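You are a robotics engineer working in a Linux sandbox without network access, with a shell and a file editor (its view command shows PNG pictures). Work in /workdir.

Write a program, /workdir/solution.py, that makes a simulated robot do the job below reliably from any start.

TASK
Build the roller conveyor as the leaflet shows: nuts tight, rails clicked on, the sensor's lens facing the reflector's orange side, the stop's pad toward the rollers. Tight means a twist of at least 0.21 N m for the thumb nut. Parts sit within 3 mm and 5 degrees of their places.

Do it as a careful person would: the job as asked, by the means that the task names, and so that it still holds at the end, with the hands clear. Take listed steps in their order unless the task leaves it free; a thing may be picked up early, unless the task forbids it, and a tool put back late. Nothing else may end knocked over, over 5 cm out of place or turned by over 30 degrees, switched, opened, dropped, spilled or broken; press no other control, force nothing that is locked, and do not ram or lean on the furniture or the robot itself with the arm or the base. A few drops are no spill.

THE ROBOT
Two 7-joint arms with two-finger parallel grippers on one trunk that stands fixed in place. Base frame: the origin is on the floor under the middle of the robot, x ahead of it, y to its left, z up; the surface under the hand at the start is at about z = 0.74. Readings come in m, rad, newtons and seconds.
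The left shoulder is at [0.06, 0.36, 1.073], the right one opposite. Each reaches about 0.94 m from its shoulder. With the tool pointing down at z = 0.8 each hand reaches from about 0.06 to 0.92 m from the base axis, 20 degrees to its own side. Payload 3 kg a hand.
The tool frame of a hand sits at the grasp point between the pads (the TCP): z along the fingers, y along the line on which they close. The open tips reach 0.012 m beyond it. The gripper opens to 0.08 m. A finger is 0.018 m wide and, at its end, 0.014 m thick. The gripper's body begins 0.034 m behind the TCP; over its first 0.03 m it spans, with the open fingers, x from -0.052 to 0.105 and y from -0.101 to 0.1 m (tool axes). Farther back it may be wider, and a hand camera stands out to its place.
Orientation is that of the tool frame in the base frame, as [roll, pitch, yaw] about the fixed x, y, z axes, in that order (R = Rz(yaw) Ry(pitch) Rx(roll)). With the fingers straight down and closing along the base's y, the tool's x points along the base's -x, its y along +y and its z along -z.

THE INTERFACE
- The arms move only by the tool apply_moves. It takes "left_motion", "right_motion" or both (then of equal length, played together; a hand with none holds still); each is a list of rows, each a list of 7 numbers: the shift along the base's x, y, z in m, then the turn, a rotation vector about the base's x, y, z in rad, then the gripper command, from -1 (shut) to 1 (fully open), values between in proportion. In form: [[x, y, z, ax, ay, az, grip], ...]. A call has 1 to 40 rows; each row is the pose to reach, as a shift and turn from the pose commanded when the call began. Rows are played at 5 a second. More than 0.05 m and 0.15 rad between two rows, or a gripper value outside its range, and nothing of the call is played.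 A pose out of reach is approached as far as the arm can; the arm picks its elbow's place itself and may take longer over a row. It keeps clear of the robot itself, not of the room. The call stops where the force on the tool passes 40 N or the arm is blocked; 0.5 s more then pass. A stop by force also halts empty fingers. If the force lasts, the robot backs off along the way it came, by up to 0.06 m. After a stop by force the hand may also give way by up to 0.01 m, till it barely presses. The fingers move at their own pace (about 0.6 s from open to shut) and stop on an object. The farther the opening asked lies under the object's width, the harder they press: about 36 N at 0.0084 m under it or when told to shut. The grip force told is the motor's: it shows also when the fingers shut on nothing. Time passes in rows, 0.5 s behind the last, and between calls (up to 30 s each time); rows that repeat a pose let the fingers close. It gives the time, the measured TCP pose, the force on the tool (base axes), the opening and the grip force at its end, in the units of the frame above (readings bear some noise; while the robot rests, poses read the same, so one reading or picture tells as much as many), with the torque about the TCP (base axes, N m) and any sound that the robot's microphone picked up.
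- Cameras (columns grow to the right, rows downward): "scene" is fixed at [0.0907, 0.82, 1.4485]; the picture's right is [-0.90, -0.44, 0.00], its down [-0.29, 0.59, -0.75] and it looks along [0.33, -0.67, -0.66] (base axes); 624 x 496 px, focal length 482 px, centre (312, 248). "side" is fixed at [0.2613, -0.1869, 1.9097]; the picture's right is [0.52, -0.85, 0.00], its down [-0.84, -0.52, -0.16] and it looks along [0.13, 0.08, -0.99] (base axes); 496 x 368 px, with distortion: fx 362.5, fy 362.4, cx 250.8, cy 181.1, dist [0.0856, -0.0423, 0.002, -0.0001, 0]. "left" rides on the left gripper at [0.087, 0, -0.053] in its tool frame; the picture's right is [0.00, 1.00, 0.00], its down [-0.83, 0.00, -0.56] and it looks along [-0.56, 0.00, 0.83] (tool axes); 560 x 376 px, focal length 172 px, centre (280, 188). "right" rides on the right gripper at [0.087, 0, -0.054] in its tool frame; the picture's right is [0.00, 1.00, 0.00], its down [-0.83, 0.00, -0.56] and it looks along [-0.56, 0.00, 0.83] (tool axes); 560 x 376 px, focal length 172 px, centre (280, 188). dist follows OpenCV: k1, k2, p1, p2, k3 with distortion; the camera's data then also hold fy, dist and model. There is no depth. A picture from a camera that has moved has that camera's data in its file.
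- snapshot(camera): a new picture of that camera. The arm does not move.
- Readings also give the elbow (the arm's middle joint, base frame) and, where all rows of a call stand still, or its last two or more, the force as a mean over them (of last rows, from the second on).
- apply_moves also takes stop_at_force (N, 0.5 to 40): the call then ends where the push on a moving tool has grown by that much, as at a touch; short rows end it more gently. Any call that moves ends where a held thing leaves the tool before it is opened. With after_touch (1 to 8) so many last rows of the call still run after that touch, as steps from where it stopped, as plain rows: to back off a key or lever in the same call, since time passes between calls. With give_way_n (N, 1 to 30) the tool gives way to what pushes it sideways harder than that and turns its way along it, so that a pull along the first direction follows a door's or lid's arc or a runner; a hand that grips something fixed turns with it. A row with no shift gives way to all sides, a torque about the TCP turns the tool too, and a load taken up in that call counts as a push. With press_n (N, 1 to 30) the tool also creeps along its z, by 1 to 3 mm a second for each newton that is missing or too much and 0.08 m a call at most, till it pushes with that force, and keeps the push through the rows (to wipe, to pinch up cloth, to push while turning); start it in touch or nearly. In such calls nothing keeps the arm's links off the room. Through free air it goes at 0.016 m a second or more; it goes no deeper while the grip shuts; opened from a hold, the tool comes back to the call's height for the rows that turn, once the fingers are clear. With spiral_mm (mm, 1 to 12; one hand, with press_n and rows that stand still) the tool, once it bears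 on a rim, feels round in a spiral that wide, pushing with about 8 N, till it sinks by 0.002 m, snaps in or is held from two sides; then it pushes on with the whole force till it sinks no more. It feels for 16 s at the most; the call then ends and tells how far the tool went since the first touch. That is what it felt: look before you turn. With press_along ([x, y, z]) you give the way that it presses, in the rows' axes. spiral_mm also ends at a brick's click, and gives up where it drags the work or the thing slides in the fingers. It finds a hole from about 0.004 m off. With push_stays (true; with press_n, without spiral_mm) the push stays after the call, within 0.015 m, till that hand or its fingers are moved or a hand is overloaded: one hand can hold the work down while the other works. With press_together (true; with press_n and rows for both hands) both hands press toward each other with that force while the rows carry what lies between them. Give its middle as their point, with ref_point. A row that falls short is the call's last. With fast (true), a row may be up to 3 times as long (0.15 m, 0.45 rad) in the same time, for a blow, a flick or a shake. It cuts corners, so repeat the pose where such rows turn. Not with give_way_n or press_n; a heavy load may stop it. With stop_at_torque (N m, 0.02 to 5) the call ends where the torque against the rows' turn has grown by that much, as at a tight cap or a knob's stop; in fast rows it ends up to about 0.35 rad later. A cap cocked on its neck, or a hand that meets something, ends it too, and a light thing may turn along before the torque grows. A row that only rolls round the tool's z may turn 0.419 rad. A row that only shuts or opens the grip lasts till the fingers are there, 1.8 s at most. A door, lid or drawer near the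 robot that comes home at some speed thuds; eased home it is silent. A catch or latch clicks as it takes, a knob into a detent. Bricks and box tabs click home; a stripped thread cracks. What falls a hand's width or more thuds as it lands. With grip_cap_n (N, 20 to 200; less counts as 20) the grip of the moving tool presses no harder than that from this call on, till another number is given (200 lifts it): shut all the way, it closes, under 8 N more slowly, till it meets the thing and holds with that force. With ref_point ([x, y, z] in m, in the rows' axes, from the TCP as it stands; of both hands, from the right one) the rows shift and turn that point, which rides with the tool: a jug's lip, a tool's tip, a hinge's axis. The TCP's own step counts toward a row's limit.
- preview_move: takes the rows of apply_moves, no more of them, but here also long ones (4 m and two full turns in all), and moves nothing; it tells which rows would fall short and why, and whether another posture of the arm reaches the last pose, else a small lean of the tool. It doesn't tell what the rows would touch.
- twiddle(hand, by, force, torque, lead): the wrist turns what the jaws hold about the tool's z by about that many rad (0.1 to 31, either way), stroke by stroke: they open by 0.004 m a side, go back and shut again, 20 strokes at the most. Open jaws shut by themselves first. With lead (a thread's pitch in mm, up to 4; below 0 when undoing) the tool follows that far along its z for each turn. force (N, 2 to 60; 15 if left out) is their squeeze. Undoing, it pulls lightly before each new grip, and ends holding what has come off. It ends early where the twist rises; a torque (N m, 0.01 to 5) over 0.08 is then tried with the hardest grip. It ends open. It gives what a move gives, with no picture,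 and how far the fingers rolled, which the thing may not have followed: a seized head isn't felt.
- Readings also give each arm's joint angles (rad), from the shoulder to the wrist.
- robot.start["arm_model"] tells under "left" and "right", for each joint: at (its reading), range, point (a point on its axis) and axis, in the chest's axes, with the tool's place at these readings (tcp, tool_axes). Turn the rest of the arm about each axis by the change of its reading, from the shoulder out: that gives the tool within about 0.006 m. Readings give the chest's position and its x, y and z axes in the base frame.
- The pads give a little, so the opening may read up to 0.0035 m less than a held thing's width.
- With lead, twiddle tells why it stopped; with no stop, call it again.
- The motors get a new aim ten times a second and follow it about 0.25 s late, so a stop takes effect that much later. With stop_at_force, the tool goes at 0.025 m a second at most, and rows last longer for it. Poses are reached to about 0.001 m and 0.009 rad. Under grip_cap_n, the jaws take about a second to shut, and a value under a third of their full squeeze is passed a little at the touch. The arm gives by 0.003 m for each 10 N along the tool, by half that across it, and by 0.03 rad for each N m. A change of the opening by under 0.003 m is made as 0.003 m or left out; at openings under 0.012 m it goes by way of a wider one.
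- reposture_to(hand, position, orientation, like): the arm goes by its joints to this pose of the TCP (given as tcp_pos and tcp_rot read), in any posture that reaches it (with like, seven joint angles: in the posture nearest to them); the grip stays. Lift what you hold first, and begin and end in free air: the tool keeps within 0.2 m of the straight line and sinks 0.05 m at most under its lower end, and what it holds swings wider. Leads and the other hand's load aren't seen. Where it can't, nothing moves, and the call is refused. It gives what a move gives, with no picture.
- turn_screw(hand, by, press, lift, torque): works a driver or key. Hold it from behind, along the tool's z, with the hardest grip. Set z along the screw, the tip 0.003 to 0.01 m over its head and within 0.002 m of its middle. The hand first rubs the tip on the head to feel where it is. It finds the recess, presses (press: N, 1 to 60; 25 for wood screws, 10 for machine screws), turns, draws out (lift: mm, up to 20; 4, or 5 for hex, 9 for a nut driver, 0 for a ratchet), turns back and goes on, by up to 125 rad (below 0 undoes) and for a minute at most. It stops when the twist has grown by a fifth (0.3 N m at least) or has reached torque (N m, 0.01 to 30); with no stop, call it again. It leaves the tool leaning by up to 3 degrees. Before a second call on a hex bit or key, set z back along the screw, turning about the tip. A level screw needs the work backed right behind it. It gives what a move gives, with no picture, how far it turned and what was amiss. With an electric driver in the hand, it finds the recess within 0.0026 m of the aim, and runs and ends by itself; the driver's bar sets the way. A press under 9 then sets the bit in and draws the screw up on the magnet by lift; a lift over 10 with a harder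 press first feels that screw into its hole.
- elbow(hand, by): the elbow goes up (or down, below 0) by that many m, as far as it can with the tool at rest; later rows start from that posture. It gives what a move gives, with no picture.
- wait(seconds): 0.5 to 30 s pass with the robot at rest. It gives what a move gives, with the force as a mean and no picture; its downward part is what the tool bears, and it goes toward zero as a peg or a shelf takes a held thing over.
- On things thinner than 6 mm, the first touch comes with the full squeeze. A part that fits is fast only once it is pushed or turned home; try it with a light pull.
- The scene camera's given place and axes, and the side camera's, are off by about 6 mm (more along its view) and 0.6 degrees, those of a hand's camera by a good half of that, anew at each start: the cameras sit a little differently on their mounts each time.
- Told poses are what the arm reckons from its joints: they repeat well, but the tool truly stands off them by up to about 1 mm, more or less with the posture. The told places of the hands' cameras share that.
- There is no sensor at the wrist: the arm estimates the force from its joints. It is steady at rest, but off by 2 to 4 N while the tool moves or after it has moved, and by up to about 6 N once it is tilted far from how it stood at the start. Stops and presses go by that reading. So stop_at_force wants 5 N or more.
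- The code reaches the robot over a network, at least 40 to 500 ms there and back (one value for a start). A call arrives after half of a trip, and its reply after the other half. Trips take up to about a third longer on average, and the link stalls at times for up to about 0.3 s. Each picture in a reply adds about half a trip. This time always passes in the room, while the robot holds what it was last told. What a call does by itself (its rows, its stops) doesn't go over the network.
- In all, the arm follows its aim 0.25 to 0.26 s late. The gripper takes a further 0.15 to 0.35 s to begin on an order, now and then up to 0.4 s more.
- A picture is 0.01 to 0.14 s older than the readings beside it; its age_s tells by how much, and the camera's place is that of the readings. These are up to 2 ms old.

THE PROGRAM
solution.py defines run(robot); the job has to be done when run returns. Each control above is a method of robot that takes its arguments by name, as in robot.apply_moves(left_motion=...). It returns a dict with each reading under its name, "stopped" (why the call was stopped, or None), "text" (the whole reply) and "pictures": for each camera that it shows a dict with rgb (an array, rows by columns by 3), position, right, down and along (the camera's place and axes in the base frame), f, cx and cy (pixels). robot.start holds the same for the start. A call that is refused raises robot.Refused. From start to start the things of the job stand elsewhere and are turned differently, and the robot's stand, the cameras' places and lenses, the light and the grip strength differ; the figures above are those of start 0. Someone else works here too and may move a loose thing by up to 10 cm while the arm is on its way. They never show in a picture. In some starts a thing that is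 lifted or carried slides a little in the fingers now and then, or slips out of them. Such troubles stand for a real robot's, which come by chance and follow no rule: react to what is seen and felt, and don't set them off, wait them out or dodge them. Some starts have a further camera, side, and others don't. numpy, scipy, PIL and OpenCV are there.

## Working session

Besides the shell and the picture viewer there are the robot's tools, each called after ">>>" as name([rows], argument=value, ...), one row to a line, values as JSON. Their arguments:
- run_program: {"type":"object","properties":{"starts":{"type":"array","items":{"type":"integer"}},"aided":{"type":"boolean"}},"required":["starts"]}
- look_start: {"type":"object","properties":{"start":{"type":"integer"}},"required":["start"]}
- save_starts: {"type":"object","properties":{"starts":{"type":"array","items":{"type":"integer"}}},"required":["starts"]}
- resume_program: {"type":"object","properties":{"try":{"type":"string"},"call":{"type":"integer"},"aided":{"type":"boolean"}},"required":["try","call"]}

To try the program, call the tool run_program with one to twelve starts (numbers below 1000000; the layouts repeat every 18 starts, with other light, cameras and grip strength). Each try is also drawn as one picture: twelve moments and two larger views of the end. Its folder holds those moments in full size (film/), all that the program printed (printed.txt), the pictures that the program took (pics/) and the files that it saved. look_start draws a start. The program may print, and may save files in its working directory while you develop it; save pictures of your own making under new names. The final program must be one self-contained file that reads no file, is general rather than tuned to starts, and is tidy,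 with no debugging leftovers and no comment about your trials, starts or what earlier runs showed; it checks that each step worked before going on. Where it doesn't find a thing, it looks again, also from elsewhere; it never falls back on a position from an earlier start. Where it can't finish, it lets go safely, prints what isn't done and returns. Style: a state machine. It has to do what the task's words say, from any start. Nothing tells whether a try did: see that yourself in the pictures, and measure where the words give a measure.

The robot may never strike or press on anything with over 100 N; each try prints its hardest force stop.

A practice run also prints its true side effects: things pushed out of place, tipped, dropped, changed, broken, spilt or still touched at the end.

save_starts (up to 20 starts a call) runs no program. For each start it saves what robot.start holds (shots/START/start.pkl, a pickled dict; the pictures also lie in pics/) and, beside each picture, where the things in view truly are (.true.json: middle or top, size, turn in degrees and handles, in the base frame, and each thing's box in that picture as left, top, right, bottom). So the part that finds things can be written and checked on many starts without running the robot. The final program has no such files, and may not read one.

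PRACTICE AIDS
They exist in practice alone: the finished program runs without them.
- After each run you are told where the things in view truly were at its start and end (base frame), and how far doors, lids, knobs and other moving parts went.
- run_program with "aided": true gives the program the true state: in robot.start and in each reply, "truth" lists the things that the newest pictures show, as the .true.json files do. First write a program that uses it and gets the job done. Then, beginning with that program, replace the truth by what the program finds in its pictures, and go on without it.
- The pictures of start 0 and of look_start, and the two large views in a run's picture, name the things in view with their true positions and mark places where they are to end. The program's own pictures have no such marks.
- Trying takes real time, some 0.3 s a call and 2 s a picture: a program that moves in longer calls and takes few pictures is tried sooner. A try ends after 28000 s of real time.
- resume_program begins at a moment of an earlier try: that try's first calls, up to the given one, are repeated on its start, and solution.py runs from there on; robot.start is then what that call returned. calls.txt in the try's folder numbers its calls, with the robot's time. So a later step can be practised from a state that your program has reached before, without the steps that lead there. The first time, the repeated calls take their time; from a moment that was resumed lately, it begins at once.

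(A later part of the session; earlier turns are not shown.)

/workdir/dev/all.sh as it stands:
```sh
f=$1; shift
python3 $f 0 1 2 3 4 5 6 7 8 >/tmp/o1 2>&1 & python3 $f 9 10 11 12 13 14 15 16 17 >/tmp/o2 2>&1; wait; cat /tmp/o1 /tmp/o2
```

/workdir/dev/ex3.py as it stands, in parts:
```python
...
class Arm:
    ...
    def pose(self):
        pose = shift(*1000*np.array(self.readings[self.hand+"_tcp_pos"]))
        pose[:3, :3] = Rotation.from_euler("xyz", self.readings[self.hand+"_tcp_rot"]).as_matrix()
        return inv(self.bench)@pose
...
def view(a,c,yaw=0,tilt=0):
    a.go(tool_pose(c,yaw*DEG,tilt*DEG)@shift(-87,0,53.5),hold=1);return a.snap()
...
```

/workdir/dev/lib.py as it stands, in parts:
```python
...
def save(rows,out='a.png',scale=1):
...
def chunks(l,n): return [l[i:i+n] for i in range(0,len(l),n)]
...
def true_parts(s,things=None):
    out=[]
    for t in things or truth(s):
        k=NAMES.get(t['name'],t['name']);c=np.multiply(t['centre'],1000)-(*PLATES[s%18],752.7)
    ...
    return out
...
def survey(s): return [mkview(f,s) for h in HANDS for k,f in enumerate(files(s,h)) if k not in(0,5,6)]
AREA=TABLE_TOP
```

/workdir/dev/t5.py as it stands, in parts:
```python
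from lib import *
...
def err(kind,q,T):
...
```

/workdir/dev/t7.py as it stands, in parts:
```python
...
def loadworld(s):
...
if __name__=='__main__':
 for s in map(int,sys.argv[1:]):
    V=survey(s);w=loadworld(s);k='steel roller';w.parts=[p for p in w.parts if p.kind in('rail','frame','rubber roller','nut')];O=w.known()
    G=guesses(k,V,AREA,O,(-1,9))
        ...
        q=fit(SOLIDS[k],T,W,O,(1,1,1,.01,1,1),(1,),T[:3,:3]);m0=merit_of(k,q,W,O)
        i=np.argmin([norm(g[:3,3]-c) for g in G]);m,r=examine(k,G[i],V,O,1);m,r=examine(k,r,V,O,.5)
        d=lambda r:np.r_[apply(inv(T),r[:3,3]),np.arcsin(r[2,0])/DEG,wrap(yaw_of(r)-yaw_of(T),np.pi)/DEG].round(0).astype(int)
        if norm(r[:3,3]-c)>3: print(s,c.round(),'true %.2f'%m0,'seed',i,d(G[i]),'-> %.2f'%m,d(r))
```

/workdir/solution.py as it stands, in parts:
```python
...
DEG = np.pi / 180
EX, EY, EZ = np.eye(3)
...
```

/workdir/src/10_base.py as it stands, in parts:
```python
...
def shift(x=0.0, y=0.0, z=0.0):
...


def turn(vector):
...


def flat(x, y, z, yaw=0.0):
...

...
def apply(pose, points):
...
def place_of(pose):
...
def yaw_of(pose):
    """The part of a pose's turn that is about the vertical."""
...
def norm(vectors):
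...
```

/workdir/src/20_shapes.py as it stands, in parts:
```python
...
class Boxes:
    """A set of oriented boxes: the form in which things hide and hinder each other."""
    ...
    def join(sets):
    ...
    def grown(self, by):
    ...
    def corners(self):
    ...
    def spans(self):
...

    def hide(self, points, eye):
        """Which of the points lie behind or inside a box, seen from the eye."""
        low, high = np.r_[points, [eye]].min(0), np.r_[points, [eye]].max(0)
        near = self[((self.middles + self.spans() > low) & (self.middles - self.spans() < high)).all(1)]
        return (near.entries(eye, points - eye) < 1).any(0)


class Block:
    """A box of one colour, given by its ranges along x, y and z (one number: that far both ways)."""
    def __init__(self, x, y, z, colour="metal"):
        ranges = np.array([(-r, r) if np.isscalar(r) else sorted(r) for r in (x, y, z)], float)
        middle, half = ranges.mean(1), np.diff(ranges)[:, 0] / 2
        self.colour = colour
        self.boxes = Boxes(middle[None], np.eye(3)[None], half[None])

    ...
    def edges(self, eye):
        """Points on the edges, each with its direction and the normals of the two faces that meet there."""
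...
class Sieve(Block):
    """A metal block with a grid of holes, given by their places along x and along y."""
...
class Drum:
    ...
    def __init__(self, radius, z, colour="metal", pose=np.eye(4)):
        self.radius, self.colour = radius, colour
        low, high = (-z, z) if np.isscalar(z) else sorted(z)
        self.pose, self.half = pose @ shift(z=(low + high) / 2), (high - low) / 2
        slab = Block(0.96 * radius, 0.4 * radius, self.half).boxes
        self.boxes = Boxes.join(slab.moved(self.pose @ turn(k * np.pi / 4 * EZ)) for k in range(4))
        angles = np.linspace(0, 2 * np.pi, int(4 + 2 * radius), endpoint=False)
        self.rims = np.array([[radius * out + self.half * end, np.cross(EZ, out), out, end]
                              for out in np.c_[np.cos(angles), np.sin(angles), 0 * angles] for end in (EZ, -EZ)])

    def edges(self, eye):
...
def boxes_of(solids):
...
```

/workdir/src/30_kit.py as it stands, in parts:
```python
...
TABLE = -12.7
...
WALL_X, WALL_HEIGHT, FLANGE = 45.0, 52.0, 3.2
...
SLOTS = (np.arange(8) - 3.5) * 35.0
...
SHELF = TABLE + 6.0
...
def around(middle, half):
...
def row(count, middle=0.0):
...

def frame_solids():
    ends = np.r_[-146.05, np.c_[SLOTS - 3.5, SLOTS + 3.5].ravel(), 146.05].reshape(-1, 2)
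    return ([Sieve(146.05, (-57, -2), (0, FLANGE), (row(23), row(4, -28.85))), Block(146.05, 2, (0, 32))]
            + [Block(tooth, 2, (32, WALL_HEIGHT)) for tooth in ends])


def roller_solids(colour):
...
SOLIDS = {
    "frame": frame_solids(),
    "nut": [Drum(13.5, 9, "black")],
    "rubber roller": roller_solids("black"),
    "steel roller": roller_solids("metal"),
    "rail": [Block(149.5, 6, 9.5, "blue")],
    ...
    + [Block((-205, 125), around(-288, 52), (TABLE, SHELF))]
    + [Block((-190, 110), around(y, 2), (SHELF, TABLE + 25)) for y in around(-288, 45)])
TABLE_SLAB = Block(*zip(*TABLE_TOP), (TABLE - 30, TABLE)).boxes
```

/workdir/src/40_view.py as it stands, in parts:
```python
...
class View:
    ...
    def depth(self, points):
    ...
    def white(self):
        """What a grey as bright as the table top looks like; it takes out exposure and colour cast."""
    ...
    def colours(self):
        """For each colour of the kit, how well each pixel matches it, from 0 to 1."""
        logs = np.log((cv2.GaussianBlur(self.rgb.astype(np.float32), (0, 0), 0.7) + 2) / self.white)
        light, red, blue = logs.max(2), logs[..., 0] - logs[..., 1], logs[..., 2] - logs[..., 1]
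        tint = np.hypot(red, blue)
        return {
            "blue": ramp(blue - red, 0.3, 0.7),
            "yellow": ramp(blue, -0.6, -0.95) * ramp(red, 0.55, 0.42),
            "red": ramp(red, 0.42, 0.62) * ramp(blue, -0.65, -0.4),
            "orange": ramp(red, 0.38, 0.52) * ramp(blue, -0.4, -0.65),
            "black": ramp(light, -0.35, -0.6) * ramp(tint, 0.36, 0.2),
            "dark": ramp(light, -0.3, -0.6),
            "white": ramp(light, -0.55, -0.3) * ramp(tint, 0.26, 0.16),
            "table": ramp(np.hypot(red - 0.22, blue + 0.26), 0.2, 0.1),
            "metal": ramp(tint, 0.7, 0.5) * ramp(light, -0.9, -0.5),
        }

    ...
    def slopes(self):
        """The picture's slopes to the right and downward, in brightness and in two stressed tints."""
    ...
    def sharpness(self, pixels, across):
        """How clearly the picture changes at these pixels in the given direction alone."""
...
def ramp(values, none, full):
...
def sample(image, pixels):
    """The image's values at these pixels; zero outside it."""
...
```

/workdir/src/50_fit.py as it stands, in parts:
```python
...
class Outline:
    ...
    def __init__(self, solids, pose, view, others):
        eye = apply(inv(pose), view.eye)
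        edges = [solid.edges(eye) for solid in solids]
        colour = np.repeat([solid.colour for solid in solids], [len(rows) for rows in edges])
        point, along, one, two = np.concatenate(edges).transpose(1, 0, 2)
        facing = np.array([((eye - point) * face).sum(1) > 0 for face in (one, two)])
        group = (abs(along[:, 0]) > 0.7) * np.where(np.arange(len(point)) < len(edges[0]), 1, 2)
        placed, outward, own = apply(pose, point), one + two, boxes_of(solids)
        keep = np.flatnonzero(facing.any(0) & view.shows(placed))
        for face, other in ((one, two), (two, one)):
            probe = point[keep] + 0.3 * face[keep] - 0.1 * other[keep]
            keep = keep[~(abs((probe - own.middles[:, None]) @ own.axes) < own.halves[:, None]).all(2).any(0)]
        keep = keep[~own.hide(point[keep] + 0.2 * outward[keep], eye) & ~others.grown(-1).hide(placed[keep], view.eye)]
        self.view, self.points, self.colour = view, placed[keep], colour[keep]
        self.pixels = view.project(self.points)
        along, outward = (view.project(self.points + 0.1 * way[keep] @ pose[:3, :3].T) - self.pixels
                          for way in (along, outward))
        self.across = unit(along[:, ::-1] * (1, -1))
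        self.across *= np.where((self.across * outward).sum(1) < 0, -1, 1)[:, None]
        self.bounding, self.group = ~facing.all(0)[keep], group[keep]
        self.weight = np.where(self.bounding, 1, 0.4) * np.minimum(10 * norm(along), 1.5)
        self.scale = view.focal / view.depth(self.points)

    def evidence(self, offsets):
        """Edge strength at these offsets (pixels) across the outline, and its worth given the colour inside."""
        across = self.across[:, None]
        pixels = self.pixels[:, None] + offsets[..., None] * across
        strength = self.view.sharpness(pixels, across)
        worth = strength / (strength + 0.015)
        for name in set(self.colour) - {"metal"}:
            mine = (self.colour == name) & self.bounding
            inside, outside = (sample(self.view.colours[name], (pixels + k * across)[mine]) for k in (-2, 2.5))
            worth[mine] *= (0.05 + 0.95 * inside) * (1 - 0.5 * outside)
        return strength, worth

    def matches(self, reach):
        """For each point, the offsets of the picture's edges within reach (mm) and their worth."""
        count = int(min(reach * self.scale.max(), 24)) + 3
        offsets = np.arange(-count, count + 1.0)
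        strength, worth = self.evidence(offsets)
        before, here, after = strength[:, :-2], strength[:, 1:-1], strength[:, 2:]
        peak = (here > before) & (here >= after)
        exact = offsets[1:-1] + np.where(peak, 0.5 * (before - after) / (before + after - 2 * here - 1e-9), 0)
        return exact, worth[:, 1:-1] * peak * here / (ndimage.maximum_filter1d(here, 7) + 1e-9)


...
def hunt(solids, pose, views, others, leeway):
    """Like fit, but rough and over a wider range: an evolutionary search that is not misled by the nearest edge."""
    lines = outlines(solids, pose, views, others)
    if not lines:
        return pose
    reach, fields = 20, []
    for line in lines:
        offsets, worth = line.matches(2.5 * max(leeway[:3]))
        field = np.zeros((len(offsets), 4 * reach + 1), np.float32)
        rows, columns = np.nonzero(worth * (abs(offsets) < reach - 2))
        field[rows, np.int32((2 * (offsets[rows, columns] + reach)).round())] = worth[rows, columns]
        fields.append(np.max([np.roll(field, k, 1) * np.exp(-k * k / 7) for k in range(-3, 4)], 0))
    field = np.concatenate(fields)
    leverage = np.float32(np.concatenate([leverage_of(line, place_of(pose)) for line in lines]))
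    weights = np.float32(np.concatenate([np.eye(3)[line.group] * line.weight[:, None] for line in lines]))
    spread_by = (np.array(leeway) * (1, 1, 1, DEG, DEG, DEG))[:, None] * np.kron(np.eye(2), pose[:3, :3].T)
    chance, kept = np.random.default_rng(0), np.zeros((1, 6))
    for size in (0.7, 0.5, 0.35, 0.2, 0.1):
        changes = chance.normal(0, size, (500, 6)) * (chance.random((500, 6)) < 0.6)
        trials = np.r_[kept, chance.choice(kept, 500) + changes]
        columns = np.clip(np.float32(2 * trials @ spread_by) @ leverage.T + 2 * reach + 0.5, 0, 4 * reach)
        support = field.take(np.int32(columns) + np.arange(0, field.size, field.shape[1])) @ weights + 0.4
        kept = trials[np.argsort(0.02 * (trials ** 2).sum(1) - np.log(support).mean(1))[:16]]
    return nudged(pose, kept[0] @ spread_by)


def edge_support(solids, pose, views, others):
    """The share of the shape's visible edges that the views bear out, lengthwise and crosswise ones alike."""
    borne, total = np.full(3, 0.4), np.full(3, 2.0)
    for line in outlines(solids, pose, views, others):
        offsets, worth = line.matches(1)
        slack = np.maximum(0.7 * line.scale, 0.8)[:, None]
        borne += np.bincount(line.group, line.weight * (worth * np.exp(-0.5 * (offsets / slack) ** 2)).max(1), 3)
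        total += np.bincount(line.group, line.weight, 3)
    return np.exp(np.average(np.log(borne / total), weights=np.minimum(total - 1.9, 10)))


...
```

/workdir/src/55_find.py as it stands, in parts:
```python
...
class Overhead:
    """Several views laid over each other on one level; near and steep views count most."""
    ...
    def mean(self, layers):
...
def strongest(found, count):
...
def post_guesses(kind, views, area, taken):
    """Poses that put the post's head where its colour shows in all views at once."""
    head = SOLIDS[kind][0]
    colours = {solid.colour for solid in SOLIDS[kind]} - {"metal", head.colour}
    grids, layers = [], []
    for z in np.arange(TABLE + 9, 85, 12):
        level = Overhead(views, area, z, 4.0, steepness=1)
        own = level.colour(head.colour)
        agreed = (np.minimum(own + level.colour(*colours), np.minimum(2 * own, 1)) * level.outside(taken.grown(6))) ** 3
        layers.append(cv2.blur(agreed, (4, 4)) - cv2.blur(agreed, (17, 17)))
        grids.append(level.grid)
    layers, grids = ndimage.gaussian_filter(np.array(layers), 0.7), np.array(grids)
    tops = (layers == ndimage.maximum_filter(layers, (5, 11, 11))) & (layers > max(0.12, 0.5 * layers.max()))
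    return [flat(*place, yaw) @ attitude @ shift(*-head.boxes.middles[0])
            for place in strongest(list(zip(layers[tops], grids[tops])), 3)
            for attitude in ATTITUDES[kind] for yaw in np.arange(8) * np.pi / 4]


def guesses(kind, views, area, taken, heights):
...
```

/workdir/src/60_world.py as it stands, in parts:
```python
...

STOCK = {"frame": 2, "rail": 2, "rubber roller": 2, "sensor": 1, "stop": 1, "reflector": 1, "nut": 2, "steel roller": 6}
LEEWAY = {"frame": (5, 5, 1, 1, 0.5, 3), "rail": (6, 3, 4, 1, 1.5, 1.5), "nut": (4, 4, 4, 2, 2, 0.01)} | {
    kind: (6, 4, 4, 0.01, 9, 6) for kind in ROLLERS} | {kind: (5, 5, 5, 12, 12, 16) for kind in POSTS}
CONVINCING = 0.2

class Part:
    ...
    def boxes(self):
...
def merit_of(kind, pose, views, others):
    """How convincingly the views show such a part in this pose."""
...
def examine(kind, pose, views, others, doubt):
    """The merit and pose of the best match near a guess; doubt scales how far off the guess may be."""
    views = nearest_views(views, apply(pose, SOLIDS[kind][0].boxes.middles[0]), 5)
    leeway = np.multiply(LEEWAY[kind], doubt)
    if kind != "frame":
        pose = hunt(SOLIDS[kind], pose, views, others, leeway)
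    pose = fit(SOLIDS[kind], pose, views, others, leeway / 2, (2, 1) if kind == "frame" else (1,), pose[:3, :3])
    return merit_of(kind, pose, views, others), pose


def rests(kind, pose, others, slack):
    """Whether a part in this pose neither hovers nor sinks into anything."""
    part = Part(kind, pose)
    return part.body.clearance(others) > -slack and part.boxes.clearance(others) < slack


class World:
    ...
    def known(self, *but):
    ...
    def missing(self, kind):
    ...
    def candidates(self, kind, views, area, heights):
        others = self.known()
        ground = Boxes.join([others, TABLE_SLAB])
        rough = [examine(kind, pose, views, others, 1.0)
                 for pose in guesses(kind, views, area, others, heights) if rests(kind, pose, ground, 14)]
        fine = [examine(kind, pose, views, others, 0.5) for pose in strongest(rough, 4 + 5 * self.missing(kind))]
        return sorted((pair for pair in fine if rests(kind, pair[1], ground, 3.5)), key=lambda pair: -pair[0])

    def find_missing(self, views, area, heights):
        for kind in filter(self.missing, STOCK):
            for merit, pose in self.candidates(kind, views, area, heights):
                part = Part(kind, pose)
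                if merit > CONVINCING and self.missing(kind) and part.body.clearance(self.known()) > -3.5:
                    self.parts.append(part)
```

```bash
cd /workdir && python3 - <<'EOF'
p='/workdir/src/50_fit.py';s=open(p).read()
s=s.replace('''        group = (abs(along[:, 0]) > 0.7) * np.where(np.arange(len(point)) < len(edges[0]), 1, 2)
        placed, outward, own = apply(pose, point), one + two, boxes_of(solids)
''','''        placed, outward, own = apply(pose, point), one + two, boxes_of(solids)
        # Edges are judged in groups: either end, either side of the main solid, either side of the rest.
        side = (outward @ np.cross(eye, EX) > 0) + np.where(np.arange(len(point)) < len(edges[0]), 2, 4)
        group = np.where(abs(along[:, 0]) > 0.7, side, point[:, 0] > 0)
''').replace("np.eye(3)[line.group]","np.eye(6)[line.group]").replace("np.full(3, 0.4), np.full(3, 2.0)","np.full(6, 0.4), np.full(6, 2.0)").replace(".max(1), 3)",".max(1), 6)").replace("line.weight, 3)","line.weight, 6)")
s=s.replace('''        for name in set(self.colour) - {"metal"}:
            mine = (self.colour == name) & self.bounding
            inside, outside = (sample(self.view.colours[name], (pixels + k * across)[mine]) for k in (-2, 2.5))
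            worth[mine] *= (0.05 + 0.95 * inside) * (1 - 0.5 * outside)''','''        for name in set(self.colour) - {"metal"}:
            mine = (self.colour == name) & self.bounding
            if name == "gleam":
                pace = (across * self.scale[:, None, None])[mine]
                inside, outside = (np.mean([self.view.sharpness(pixels[mine] + k * pace, across[mine]) for k in ks], 0)
                                   for ks in (np.arange(-13, -2.9, 1.25), np.arange(1, 6.1, 1.25)))
                worth[mine] *= (inside / (inside + outside + 0.005)) ** 2 * 1.5
            else:
                inside, outside = (sample(self.view.colours[name], (pixels + k * across)[mine]) for k in (-2, 2.5))
                worth[mine] *= (0.05 + 0.95 * inside) * (1 - 0.5 * outside)''')
open(p,'w').write(s)
p='/workdir/src/40_view.py';s=open(p).read()
s=s.replace('''            "metal": ramp''','''            "gleam": ramp(tint, 0.36, 0.22) * ramp(light, -0.9, -0.6),
            "metal": ramp''')
open(p,'w').write(s)
p='/workdir/src/30_kit.py';s=open(p).read()
s=s.replace('roller_solids("metal")','roller_solids("gleam")')
s=s.replace('''def frame_solids():
    ends = np.r_[-146.05, np.c_[SLOTS - 3.5, SLOTS + 3.5].ravel(), 146.05].reshape(-1, 2)
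    return ([Sieve(146.05, (-57, -2), (0, FLANGE), (row(23), row(4, -28.85))), Block(146.05, 2, (0, 32))]
            + [Block(tooth, 2, (32, WALL_HEIGHT)) for tooth in ends])
''','''def slotted_wall(x, y, levels, slots):
    """levels: the heights of the wall's foot, of its slots' bottoms and of its top."""
    teeth = np.r_[x[0], np.c_[slots - 3.5, slots + 3.5].ravel(), x[1]].reshape(-1, 2)
    return [Block(x, around(y, 2), levels[:2])] + [Block(tooth, around(y, 2), levels[1:]) for tooth in teeth]
''').replace('''"frame": frame_solids(),''','''"frame": [Sieve(146.05, (-57, -2), (0, FLANGE), (row(23), row(4, -28.85))),
              *slotted_wall((-146.05, 146.05), 0, (0, 32, WALL_HEIGHT), SLOTS)],''')
s=s.replace('''    + [Block((-190, 110), around(y, 2), (SHELF, TABLE + 25)) for y in around(-288, 45)])''','''    + [block for y in around(-288, 45)
       for block in slotted_wall((-190, 110), y, SHELF + np.array([0, 11, 19]), np.arange(-180, 101, 40))])''')
open(p,'w').write(s)
p='/workdir/src/60_world.py';s=open(p).read()
s=s.replace('''def rests(''','''def settled(kind, pose, ground):
    """The ways in which a lying part comes to rest near this pose: on its body alone, or on its pins too."""
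    found, level = [], flat(*place_of(pose), np.arctan2(pose[1, 0], pose[0, 0]))
    (half, _, radius), slopes = SOLIDS[kind][0].boxes.spans().max(0), np.linspace(-0.4, 0.4, 161)
    for length in {half, boxes_of(SOLIDS[kind]).corners()[..., 0].max()}:
        along = np.linspace(1 - length, length - 1, int(length))
        tops = ground.tops(apply(level, along[:, None] * EX + 10 * EZ)) + np.where(abs(along) < half, radius, 3)
        heights = (tops - slopes[:, None] * along).max(1)
        best = (heights + abs(slopes)).argmin()
        lying = shift(z=heights[best] - pose[2, 3]) @ level @ turn(-np.arctan(slopes[best]) * EY)
        found += [lying] * all(abs(lying - other).max() > 0.05 for other in found)
    return found


def rests(''').replace("(6, 4, 4, 0.01, 9, 6)","(6, 4, 1, 0.01, 2, 6)")
open(p,'w').write(s)
p='/workdir/src/20_shapes.py';s=open(p).read()
s=s.replace('''    def hide(self''','''    def tops(self, points):
        """The height of the first box that lies straight below each point."""
        start, pace = (points - self.middles[:, None]) @ self.axes, 1 / (1e-9 - self.axes[:, 2:])
        middle, half = -start * pace, self.halves[:, None] * np.abs(pace)
        enter, leave = (middle - half).max(2), (middle + half).min(2)
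        return points[:, 2] - np.where((enter < leave) & (enter > 0), enter, 999).min(0)

    def hide(self''')
s=s.replace("slab = Block(0.96 * radius, 0.4 * radius","slab = Block(radius, 0.3 * radius")
open(p,'w').write(s)
EOF
cd dev; python3 - <<'EOF'
s=open('t7.py').read()
s=s.replace("(-1,9)","(3,)").replace("m,r=examine(k,G[i],V,O,1);m,r=examine(k,r,V,O,.5)","""r=G[i];GR=Boxes.join([O,TABLE_SLAB])
        for dd in (1,.6): m,r=max((examine(k,p,V,O,dd) for p in settled(k,r,GR)),key=lambda a:a[0])
        E.append((m,norm(r[:3,3]-c)))""").replace(">3: print",">2.5 or m<.25: print").replace(" for s in map"," E=[]\n for s in map")+" print(np.percentile(E,(10,50,90),axis=0).T)\n"
open('t7.py','w').write(s)
EOF
sh all.sh t7.py
```

```text
0 [ -75. -293.    3.] true 0.25 seed 6 [6 1 0 0 2] -> 0.25 [ 0 -1  0  0 -1]
0 [-125. -468.   -3.] true 0.19 seed 0 [2 1 6 0 0] -> 0.19 [-1  0  0  1  0]
0 [ 273. -210.   -3.] true 0.21 seed 3 [6 0 6 0 0] -> 0.24 [2 0 0 1 1]
1 [  -6. -517.   -3.] true 0.26 seed 0 [ 0  0  6  0 -3] -> 0.16 [ 0 -5  0 -1  7]
1 [-142. -160.   -3.] true 0.25 seed 4 [-3 -1  6  0  3] -> 0.22 [-2  0  0  2 -1]
2 [  19. -516.   -3.] true 0.18 seed 0 [-2  1  6  0 -1] -> 0.17 [ 0 -3  0  0  4]
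2 [ 193. -269.   -3.] true 0.22 seed 1 [-3  2  6  0  2] -> 0.23 [-1  0  0  1  2]
3 [ -25. -288.    3.] true 0.33 seed 5 [-9  5  0  0 -6] -> 0.26 [-21   1   0   0   2]
3 [ 158. -158.   -1.] true 0.28 seed 2 [ 9  0  4  0 -3] -> 0.25 [ 9 -1 -2  0 -3]
4 [-225. -166.   -3.] true 0.19 seed 2 [ 2  1  6  0 -1] -> 0.20 [0 1 0 0 0]
4 [ -84. -411.   -3.] true 0.19 seed 1 [2 0 6 0 0] -> 0.21 [ 0  5  1 -1 -3]
4 [ 98. -63.  10.] true 0.31 seed 5 [-10  -3  -7   0   0] -> 0.20 [-11   0  -1   0   0]
5 [   1. -309.    3.] true 0.29 seed 3 [-10   1   0   0   5] -> 0.19 [-11  -1  -1  -1   2]
5 [ 169. -231.   -3.] true 0.23 seed 1 [-3  3  6  0 -2] -> 0.19 [-5  6  0  0 -7]
6 [ 100. -288.    7.] true 0.33 seed 5 [ 4 -5 -4  0  0] -> 0.30 [ 3  0  0  0 -1]
7 [-220. -375.   -3.] true 0.24 seed 2 [-2  1  6  0  3] -> 0.21 [ 4  7  0 -1  3]
7 [ 164. -316.   -3.] true 0.22 seed 5 [-5  0  6  0  1] -> 0.22 [ 0 -2  0  0  0]
8 [ 172. -161.   -3.] true 0.22 seed 2 [ 3 -1  6  0  0] -> 0.22 [0 1 0 0 1]
[[0.2  0.31 0.41]
 [0.54 0.88 7.04]]
9 [178. -15.  -3.] true 0.24 seed 3 [-2 -1  6  0  2] -> 0.25 [ 0  0 -1  0  0]
9 [  18. -541.   -3.] true 0.18 seed 0 [-1  0  6  0  2] -> 0.16 [ 1 -5  0  0  5]
10 [ -94. -418.   -3.] true 0.19 seed 0 [ 3  1  6  0 -3] -> 0.25 [-1  1 -1  2  0]
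10 [ 98. -80.  10.] true 0.39 seed 4 [-10  -4  -7   0  -3] -> 0.21 [-13   0  -1  -1   1]
11 [ 178. -187.   -3.] true 0.23 seed 2 [ 4 -2  6  0 -4] -> 0.18 [ 5 -4  0  0 -6]
13 [ -22. -158.   10.] true 0.32 seed 4 [11  1 -7  0 -4] -> 0.23 [14  1  0  1 -6]
13 [ 182. -342.   -3.] true 0.21 seed 2 [-4  0  6  0 -1] -> 0.21 [ 1  1 -1  0 -1]
14 [ 139. -358.   -3.] true 0.24 seed 3 [ 0  0  6  0 -2] -> 0.23 [-1  2  0  1 -3]
15 [ 205. -313.   -3.] true 0.23 seed 2 [-1 -1  6  0  1] -> 0.23 [0 1 0 0 0]
15 [ -66. -526.   -3.] true 0.24 seed 1 [-2 -1  6  0  1] -> 0.24 [1 1 0 1 0]
16 [ 253. -253.   -3.] true 0.19 seed 2 [ 0  0  6  0 -2] -> 0.19 [-1  0  0 -1  0]
16 [120. -11.   8.] true 0.12 seed 9 [ 0  0 -5  0  4] -> 0.21 [  2   1   0 -18  -1]
17 [-234. -386.   -3.] true 0.25 seed 0 [ 2 -2  6  0  2] -> 0.22 [0 3 0 0 5]
17 [-100. -288.    7.] true 0.35 seed 3 [ 2 -2 -4  0  0] -> 0.29 [-2  1 -4 -1 -3]
[[0.22 0.32 0.38]
 [0.49 0.81 3.12]]
```

```bash
cd /workdir && python3 - <<'EOF'
p='/workdir/src/50_fit.py';s=open(p).read()
s=s.replace('''        return exact, worth[:, 1:-1] * peak * here / (ndimage.maximum_filter1d(here, 7) + 1e-9)
''','''        worth = worth[:, 1:-1] * peak * here / (ndimage.maximum_filter1d(here, 7) + 1e-9)
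        return np.c_[exact, exact + self.flank[:, None]], np.c_[worth, worth * (self.flank[:, None] > 0) * FW]
''').replace('''        self.scale = view.focal / view.depth(self.points)

    def evidence''','''        self.scale = view.focal / view.depth(self.points)
        # The flanks of a shiny drum mirror the ground, so it may look that much slimmer.
        self.flank = np.repeat([solid.flank for solid in solids], counts)[keep] * self.scale * (self.group > 1)

    def evidence''',1).replace('''        colour = np.repeat([solid.colour for solid in solids], [len(rows) for rows in edges])
''','''        counts = [len(rows) for rows in edges]
        colour = np.repeat([solid.colour for solid in solids], counts)
''').replace("FW","0.9")
open(p,'w').write(s)
p='/workdir/src/20_shapes.py';s=open(p).read()
s=s.replace("        self.colour = colour\n","        self.colour, self.flank = colour, 0.0\n").replace("        self.radius, self.colour = radius, colour\n","        self.radius, self.colour, self.flank = radius, colour, 0.2 * radius * (colour in (\"metal\", \"gleam\"))\n")
open(p,'w').write(s)
p='/workdir/src/60_world.py';s=open(p).read()
s=s.replace("(6, 4, 1, 0.01, 2, 6)","(9, 4, 1, 0.01, 2, 6)")
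open(p,'w').write(s)
EOF
cd dev; sed -i 's/AREA,O,(3,)/AREA,O,(-1,9)/' t7.py; sh all.sh t7.py
```

```text
0 [ -72. -159.   10.] true 0.37 seed 6 [-12   0  -1   0  -2] -> 0.23 [-12   0   0   1   0]
0 [-125. -468.   -3.] true 0.24 seed 0 [3 1 2 0 0] -> 0.24 [-1  0  0  0  0]
4 [-225. -166.   -3.] true 0.22 seed 5 [ 1  0  2  0 -1] -> 0.21 [0 0 0 0 0]
4 [ -84. -411.   -3.] true 0.27 seed 3 [3 0 2 0 0] -> 0.23 [-2  3  0  0  3]
5 [   1. -309.    3.] true 0.33 seed 12 [ 3  2 -4  0  5] -> 0.28 [0 4 0 1 6]
6 [ 100. -288.    7.] true 0.37 seed 6 [ 4 -4  2  0  0] -> 0.33 [ 2 -1 -4  1  0]
8 [ 172. -161.   -3.] true 0.26 seed 7 [1 2 2 0 0] -> 0.25 [0 2 0 0 1]
[[0.26 0.37 0.46]
 [0.4  0.79 1.75]]
9 [  18. -541.   -3.] true 0.21 seed 0 [1 0 2 0 2] -> 0.23 [0 2 0 1 2]
10 [-241.   -2.   -3.] true 0.31 seed 1 [ 6 -1  2  0  2] -> 0.23 [-1  3 -1  0  3]
16 [ 26. -96.  10.] true 0.41 seed 3 [ 0  3 -1  0  4] -> 0.31 [3 2 0 0 5]
16 [120. -11.   8.] true 0.15 seed 12 [5 0 1 0 4] -> 0.26 [  3   1   0 -17  -1]
17 [-234. -386.   -3.] true 0.28 seed 2 [2 0 2 0 2] -> 0.26 [0 4 0 0 5]
[[0.26 0.38 0.43]
 [0.39 0.88 1.73]]
```

```bash
cd /workdir && python3 - <<'EOF'
p='/workdir/src/50_fit.py';s=open(p).read()
s=s.replace('''    for size in (0.7, 0.5, 0.35, 0.2, 0.1):
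        changes = chance.normal(0, size, (500, 6)) * (chance.random((500, 6)) < 0.6)''','''    for size in (1.0, 0.4, 1.0, 0.3, 0.6, 0.2, 0.08):
        changes = chance.normal(0, size, (500, 6)) * (chance.random((500, 6)) < 0.5)
        changes = changes[changes.any(1)]''').replace("chance.choice(kept, 500)","chance.choice(kept, len(changes))").replace("[:16]]","[:30]]")
open(p,'w').write(s)
p='/workdir/src/60_world.py';s=open(p).read()
i=s.index('        rough = [');j=s.index('    def find_missing')
s=s[:i]+'''        poses = guesses(kind, views, area, others, heights)
        for doubt in (1.0, 0.7, 0.4):
            if kind in LYING:
                poses = [lying for pose in poses for lying in settled(kind, pose, ground)]
            found = [examine(kind, pose, views, others, doubt) for pose in poses if rests(kind, pose, ground, 12)]
            poses = strongest(found, int(doubt * (6 + 5 * self.missing(kind))))
        return sorted((pair for pair in found if rests(kind, pair[1], ground, 3.5)), key=lambda pair: -pair[0])

'''+s[j:]
s=s.replace("CONVINCING =",'LYING = ("rail", "nut", *ROLLERS)\nCONVINCING =')
open(p,'w').write(s)
EOF
cd dev; sh all.sh t5.py | sed 's/|fra.*|rai/|rai/'
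```

```text
0 29s |rai 53 53 |rub 40 29 /6 |sen 14(718.9) /12 |sto 50 |ref 41 |nut 45 39 /7 |ste 44 43 26 26(1.9) 23 22(11.3) /22 clutter 2
1 25s |rai 67 57 |rub 53 45 /3 |sen 28 |sto 30 |ref 11(370.9) /11 |nut 49 41 /3 |ste 46 45 40 33 33 32 clutter 2
2 23s |rai 64 63 |rub 47 47 /13 |sen 34 /14 |sto 33 |ref 9(509.7) /8 |nut 44 43 /5 |ste 41 41(1.6) 40 36 25 19(12.9) /18 clutter 2
3 22s |rai 64 58 |rub 55 45 /6 |sen 32 |sto 19(10.7) |ref 22 /14 |nut 49 43 /10 |ste 47 46(2.0) 45 42 40 35 /19 clutter 2
4 23s |rai 57 55 |rub 47 43 |sen 40 |sto 8(13.6) |ref 15 /10 |nut 47 27 /3 |ste 42 39 37 29 29 26 /16 clutter 2
5 24s |rai 61 56 |rub 53 52 /12 |sen 25 /15 |sto 28 |ref 33 /15 |nut 45 23 /7 |ste 50 41 39 34 33 MISSING clutter 2
6 24s |rai 65 50 |rub 46 45 /9 |sen 42(1.6) |sto 35 |ref 10(396.6) |nut 44 31 /6 |ste 50 49 39 35(2.0) 32 21(229.8) /12 clutter 2
7 25s |rai 64 62 |rub 49 39 |sen 41 |sto 35 |ref 16(323.0) /13 |nut 47 41 /8 |ste 46 44 40 38 36 18(111.4) /14 clutter 2
8 28s |rai 59 47 |rub 47 39 /6 |sen 29 |sto 33 |ref 12(180.1) /11 |nut 49 48 /6 |ste 40 35 34 31 25(1.9) 21(190.0) /19 clutter 2
9 26s |rai 61 61 |rub 45 41 /5 |sen 27(1.7) |sto 15(8.4) |ref 14(243.9) |nut 44 43 /7 |ste 43 43 37 32 24(22.6) 23(1.9) clutter 2
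10 23s |rai 60 50 |rub 41(1.5) 40 /20 |sen 23 |sto 25(1.8) |ref MISSING |nut 51 45 /9 |ste 41 41 37 33 31 24 /18 clutter 2
11 25s |rai 59 58 |rub 46 45 /6 |sen 29 |sto 32 |ref 44(1.6) /10 |nut 46 43 /3 |ste 46 45 41 38 37 24(1.5) /22 clutter 2
12 23s |rai 58 54 |rub 54 44 /16 |sen 32 |sto 29 |ref 20 /11 |nut 48 48 /12 |ste 41 41 41 36 36 34 /16 clutter 2
13 25s |rai 64 59 |rub 44 43 /7 |sen 35 |sto 22(6.2) |ref 44 /7 |nut 48 47 /7 |ste 44 40 37 36 36 26 /20 clutter 2
14 21s |rai 66 55 |rub 48 38 /10 |sen 36 |sto 33(1.7) |ref 27 /8 |nut 43 40 /7 |ste 44 41 38 36 33(475.1) 32 /32* clutter 2
15 26s |rai 61 61 |rub 50 48 |sen 39 |sto 12(13.2) |ref 12 /10 |nut 57 47 /8 |ste 46 43 41 32 26 26 /20 clutter 2
16 24s |rai 67 64 |rub 48 45 /7 |sen 28 |sto 34 |ref 18(243.2) /13 |nut 53 43 /10 |ste 41 39 32 31 28(1.7) 27(1.8) /19 clutter 2
17 25s |rai 61 58 |rub 46 42 /6 |sen 33 |sto 11(18.3) |ref 13(582.3) |nut 53 34 /6 |ste 42 42 39 38 30 25(3.7) /19 clutter 2
```

```bash
cd /workdir && python3 - <<'EOF'
p='/workdir/src/60_world.py';s=open(p).read()
i=s.index('    leeway = np.multiply');j=s.index('    return merit_of(kind, pose, views, others), pose')
s=s[:i]+'''    standing = kind in POSTS and abs(pose[2, 2]) > 0.97
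    leeway = np.multiply(STANDING_LEEWAY if standing else LEEWAY[kind], doubt)
    reaches = {"frame": (2, 1)}.get(kind, np.geomspace(7 * doubt, 1.2, 3))
    if kind in LYING:
        pose, leeway, reaches = hunt(SOLIDS[kind], pose, views, others, leeway), leeway / 2, (1,)
    pose = fit(SOLIDS[kind], pose, views, others, leeway, reaches, pose[:3, :3])
'''+s[j:]
s=s.replace("LYING =","STANDING_LEEWAY = (5, 5, 5, 0.5, 0.5, 20)\nLYING =")
open(p,'w').write(s)
EOF
cd dev; cat > t8.py <<'EOF'
from t7 import *
k='steel roller'
for s in (5,6,7,8,14):
    V=survey(s);w=loadworld(s);old=[p for p in w.parts if p.kind==k];w.parts=[p for p in w.parts if p.kind!=k];O=w.known();T=[c for kk,c,_,_ in true_parts(s) if kk==k]
    print(s,'false',[(p.pose[:3,3].round(),round(yaw_of(p.pose)/DEG)) for p in old if min(norm(p.pose[:3,3]-c) for c in T)>9],[(p.kind,p.pose[:3,3].round()) for p in w.parts if p.kind=='reflector'])
    G=guesses(k,V,AREA,O,(-1,9))
    for c in T:
        if min(norm(p.pose[:3,3]-c) for p in old)>9: print('  missed',c,[(i,(g[:3,3]-c).round()) for i,g in enumerate(G) if norm(g[:3,3]-c)<30])
ims=[]
for s in (1,2,6,7,8,9,10,16,17,4,15,12):
    V=survey(s);c=[c for kk,c,_,_ in true_parts(s) if kk=='reflector'][0]
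    o=Overhead(V,(c[:2]-100,c[:2]+100),c[2]+25,1.,1)
    ims.append(np.dstack([o.mean(sample(v.rgb[...,c]/v.white[c],p) for v,p in zip(o.views,o.pixels)) for c in range(3)])*140)
    ims.append(np.dstack([o.colour('white','orange'),o.colour('white'),o.colour('white')])*255)
    print(s,ims[-1][100,100].round(),end=' ')
save(chunks(ims,8))
EOF
python3 t8.py
```

```text
5 false [] [('reflector', array([-133.,   50.,  -14.]))]
  missed [   1.  -309.     3.3] [(6, array([5., 0., 6.])), (11, array([10.,  2., -4.])), (12, array([-2., -2., -4.]))]
6 false [(array([228., 172.,  -3.]), 94)] [('reflector', array([-192.,   54.,    1.]))]
  missed [-191.    92.    -2.7] [(11, array([  2., -24.,  12.])), (42, array([  5., -26.,   2.]))]
7 false [(array([197., 105.,  -3.]), 95)] [('reflector', array([ 166., -350.,   -4.]))]
  missed [ 164.  -316.    -2.7] [(23, array([ -8., -14.,  12.]))]
8 false [(array([224., 175.,  -3.]), 96)] [('reflector', array([ -80., -378.,   -3.]))]
  missed [-129.  -386.    -2.7] [(9, array([ 3., -2.,  2.])), (11, array([-2.,  1., 12.]))]
14 false [(array([-89., 486.,  -3.]), 173)] [('reflector', array([-212., -199.,  -14.]))]
  missed [188.  -52.   -2.7] [(7, array([-4., -2., 12.])), (8, array([ 4., -3.,  2.]))]
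1 [255. 210. 210.] 2 [220. 172. 172.] 6 [244. 173. 173.] 7 [255. 255. 255.] 8 [255. 255. 255.] 9 [249. 242. 242.] 10 [255. 226. 226.] 16 [255. 157. 157.] 17 [236. 205. 205.] 4 [255. 255. 255.] 15 [255. 255. 255.] 12 [255. 232. 232.] 
```

View /workdir/v/a.png

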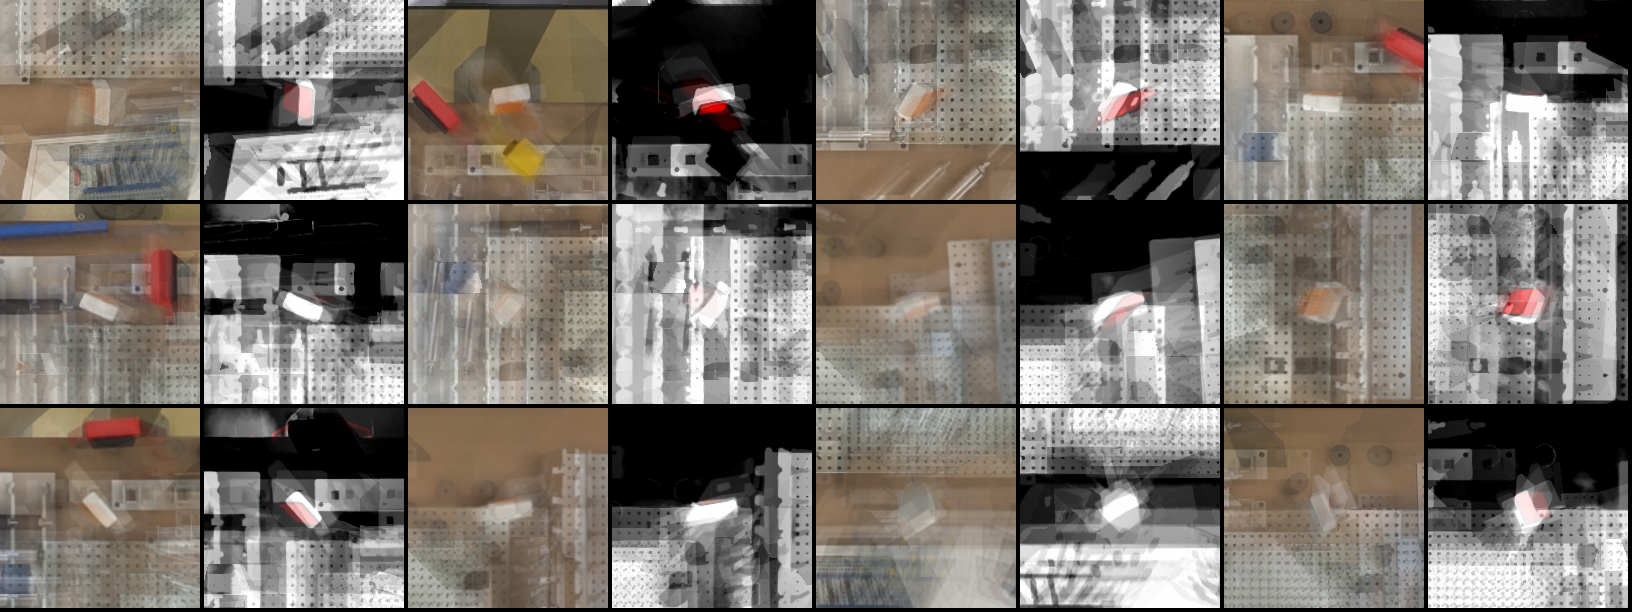

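```bash
cd /workdir/dev; cat > t8.py <<'EOF'
from t7 import *
for s in map(int,sys.argv[1:]):
    V=survey(s);c=[c for kk,c,_,_ in true_parts(s) if kk=='reflector'][0]+(0,0,25);w=loadworld(s);w.parts=[p for p in w.parts if p.kind!='reflector'];taken=w.known()
    for v in V:
        g=v.grey/v.white.mean()
        bh=cv2.morphologyEx(cv2.GaussianBlur(g,(0,0),.7),cv2.MORPH_BLACKHAT,np.ones((7,7),np.uint8))
        v.colours['plain']=v.colours['white']*ramp(cv2.blur(bh,(9,9)),.06,.02)
    L={}
    grids=[]
    for z in np.arange(TABLE + 9, 85, 12):
        level = Overhead(V, AREA, z, 3.0, steepness=0);grids.append(level.grid)
        o=level.colour('orange');free=level.outside(taken.grown(6))
        for name in('white','plain'):
            a=np.minimum(level.colour(name)+o,1)*free
            for pw in (4,8):
                b=a**pw*(1+np.minimum(4*o,1))
                L.setdefault((name,pw),[]).append(cv2.blur(b,(4,4))-cv2.blur(b,(17,17)))
    grids=np.array(grids);out=[]
    for k,l in L.items():
        l=ndimage.gaussian_filter(np.array(l),.7);tops=(l==ndimage.maximum_filter(l,(5,11,11)))&(l>.05)
        v=l[tops];d=norm(grids[tops]-c);i=d.argmin()
        out.append('rank %d %.2f/%.2f d%.0f'%((v>v[i]).sum(),v[i],np.delete(v,i).max(),d[i]))
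    print(s,' | '.join(out))
EOF
sh all.sh t8.py
```

```text
0 rank 0 0.93/0.64 d11 | rank 0 0.90/0.66 d5 | rank 0 0.92/0.65 d5 | rank 0 0.89/0.64 d5
1 rank 0 1.03/0.71 d9 | rank 0 1.07/0.71 d9 | rank 0 1.05/0.65 d6 | rank 0 1.04/0.64 d6
2 rank 0 1.05/0.67 d3 | rank 0 0.97/0.66 d3 | rank 0 1.05/0.71 d4 | rank 0 0.97/0.74 d3
3 rank 0 0.67/0.59 d11 | rank 0 0.71/0.59 d8 | rank 0 0.68/0.62 d5 | rank 0 0.71/0.62 d5
4 rank 2 0.64/0.69 d12 | rank 3 0.67/0.69 d9 | rank 0 0.68/0.68 d4 | rank 1 0.67/0.72 d4
5 rank 0 0.81/0.67 d10 | rank 0 0.77/0.69 d10 | rank 0 0.81/0.58 d6 | rank 0 0.79/0.59 d4
6 rank 0 0.87/0.72 d13 | rank 0 0.86/0.73 d13 | rank 0 0.90/0.76 d5 | rank 1 0.74/0.76 d5
7 rank 13 0.53/0.72 d12 | rank 5 0.60/0.73 d12 | rank 2 0.62/0.74 d9 | rank 4 0.58/0.74 d7
8 rank 3 0.63/0.69 d5 | rank 1 0.68/0.70 d10 | rank 6 0.54/0.76 d11 | rank 16 0.45/0.75 d11
9 rank 25 0.47/0.68 d23 | rank 21 0.51/0.72 d12 | rank 0 0.75/0.65 d5 | rank 0 0.72/0.64 d5
10 rank 0 0.73/0.68 d14 | rank 1 0.69/0.70 d10 | rank 0 0.79/0.63 d14 | rank 1 0.68/0.68 d4
11 rank 0 1.09/0.58 d6 | rank 0 1.03/0.60 d6 | rank 0 1.07/0.58 d6 | rank 0 1.00/0.61 d6
12 rank 0 0.83/0.60 d11 | rank 0 0.87/0.62 d11 | rank 0 0.87/0.64 d6 | rank 0 0.90/0.65 d6
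13 rank 0 1.22/0.62 d10 | rank 0 1.20/0.63 d10 | rank 0 1.22/0.66 d10 | rank 0 1.19/0.70 d3
14 rank 0 0.76/0.67 d11 | rank 0 0.74/0.69 d2 | rank 0 0.76/0.56 d11 | rank 0 0.75/0.62 d4
15 rank 1 0.62/0.64 d10 | rank 0 0.69/0.62 d7 | rank 0 0.67/0.60 d7 | rank 0 0.73/0.64 d7
16 rank 0 0.98/0.95 d7 | rank 0 0.96/0.92 d7 | rank 0 1.03/0.69 d5 | rank 0 0.93/0.67 d5
17 rank 0 1.04/0.63 d12 | rank 0 1.01/0.66 d12 | rank 0 0.90/0.73 d11 | rank 0 0.80/0.76 d13
```

```bash
cd /workdir && python3 - <<'EOF'
p='/workdir/src/55_find.py';s=open(p).read()
i=s.index('    colours = {solid.colour');j=s.index('    return [flat(*place, yaw) @ attitude')
s=s[:i]+'''    front_colours = {solid.colour for solid in SOLIDS[kind][2:]}
    grids, layers = [], []
    for z in np.arange(TABLE + 9, 85, 12):
        level = Overhead(views, area, z, 3.0, steepness=0)
        own, front = level.colour(head.colour), level.colour(*front_colours)
        agreed = np.minimum(own + front, np.minimum(3 * own, 1)) ** 4 * (1 + ramp(front, 0, 0.25) * (kind == "reflector"))
        agreed *= level.outside(taken.grown(6))
        layers.append(cv2.blur(agreed, (4, 4)) - cv2.blur(agreed, (17, 17)) if kind == "reflector"
                      else cv2.GaussianBlur(agreed, (0, 0), 5))
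        grids.append(level.grid)
    layers, grids = ndimage.gaussian_filter(np.array(layers), 0.7), np.array(grids)
    tops = (layers == ndimage.maximum_filter(layers, (5, 11, 11))) & (layers > max(0.1, 0.6 * layers.max()))
'''+s[j:]
s=s.replace("grids[tops])), 3)","grids[tops])), 10)")
open(p,'w').write(s)
p='/workdir/src/40_view.py';s=open(p).read()
s=s.replace('''        return {
            "blue"''','''        specks = cv2.blur(cv2.morphologyEx(np.exp(logs[..., 1]), cv2.MORPH_BLACKHAT, np.ones((7, 7))), (9, 9))
        return {
            "blue"''').replace("ramp(tint, 0.26, 0.16),","ramp(tint, 0.26, 0.16) * ramp(specks, 0.06, 0.02),")
open(p,'w').write(s)
p='/workdir/src/60_world.py';s=open(p).read()
s=s.replace('''"reflector": 1, "nut": 2, "steel roller": 6}''','''"nut": 2, "steel roller": 6, "reflector": 1}''')
open(p,'w').write(s)
EOF
cd dev; sh all.sh t5.py | sed 's/|fra.*|sen/|sen/'
```

```text
0 32s |sen 18(50.8) |sto 50 |nut 45 39 /7 |ste 44 43 26 26(1.9) 23 22(11.3) /22 |ref 40 /21 clutter 2
1 26s |sen 28 |sto 29 |nut 49 41 /3 |ste 46 45 40 33 33 32 |ref 35 /12 clutter 2
2 24s |sen 33 |sto 33 |nut 44 43 /5 |ste 41 41(1.6) 40 36 27(1.8) 25 /18 |ref 39 clutter 2
3 25s |sen 32 |sto 28 |nut 49 43 /10 |ste 47 46(2.0) 45 42 40 35 /19 |ref 20 /14 clutter 2
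4 29s |sen 38 |sto 39 |nut 47 26 /3 |ste 42 39 37 33 29 26 /16 |ref 14 /10 clutter 2
5 27s |sen 25 /17 |sto 29 |nut 45 23 /7 |ste 50 41 39 34 33 MISSING |ref 32 /14 clutter 2
6 25s |sen 43(1.5) |sto 34 |nut 44 31 /6 |ste 50 49 39 36 35(2.0) 32 /21 |ref 23 clutter 2
7 25s |sen 43 |sto 35 |nut 47 41 /8 |ste 46 44 40 38 36 31 /18 |ref 14(483.5) clutter 2
8 27s |sen 29 |sto 34 |nut 49 48 /6 |ste 40 35 34 31 28 25(1.9) /21 |ref 17(603.2) clutter 2
9 31s |sen 26(1.6) |sto 40 |nut 44 43 /7 |ste 43 43 37 34 32 23(1.9) |ref 20(572.1) clutter 2
10 29s |sen 19 |sto 27 |nut 51 45 /9 |ste 41 41 37 33 31 24 /18 |ref 20 clutter 2
11 25s |sen 29 |sto 31 |nut 46 43 /3 |ste 46 45 41 38 37 24(1.5) /22 |ref 43(1.7) clutter 2
12 26s |sen 32 |sto 29 |nut 48 38 /12 |ste 41 41 41 36 36 34 /16 |ref 19 /14 clutter 2
13 23s |sen 35 |sto 37 |nut 48 47 /7 |ste 44 40 37 36 36 26 /20 |ref 43 clutter 2
14 30s |sen 36 |sto 33(1.6) |nut 43 40 /7 |ste 44 41 38 36 32 32(1.5) /20 |ref 27 /11 clutter 2
15 30s |sen 39 |sto 31 |nut 57 47 /8 |ste 46 43 41 33 26 26 /20 |ref 12 /11 clutter 2
16 24s |sen 28 |sto 34 |nut 53 43 /10 |ste 41 39 32 31 28(1.7) 27(1.8) /17 |ref 29 clutter 2
17 25s |sen 32 |sto 35 |nut 53 34 /6 |ste 42 42 39 38 30 25(3.7) /19 |ref 28 clutter 2
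```

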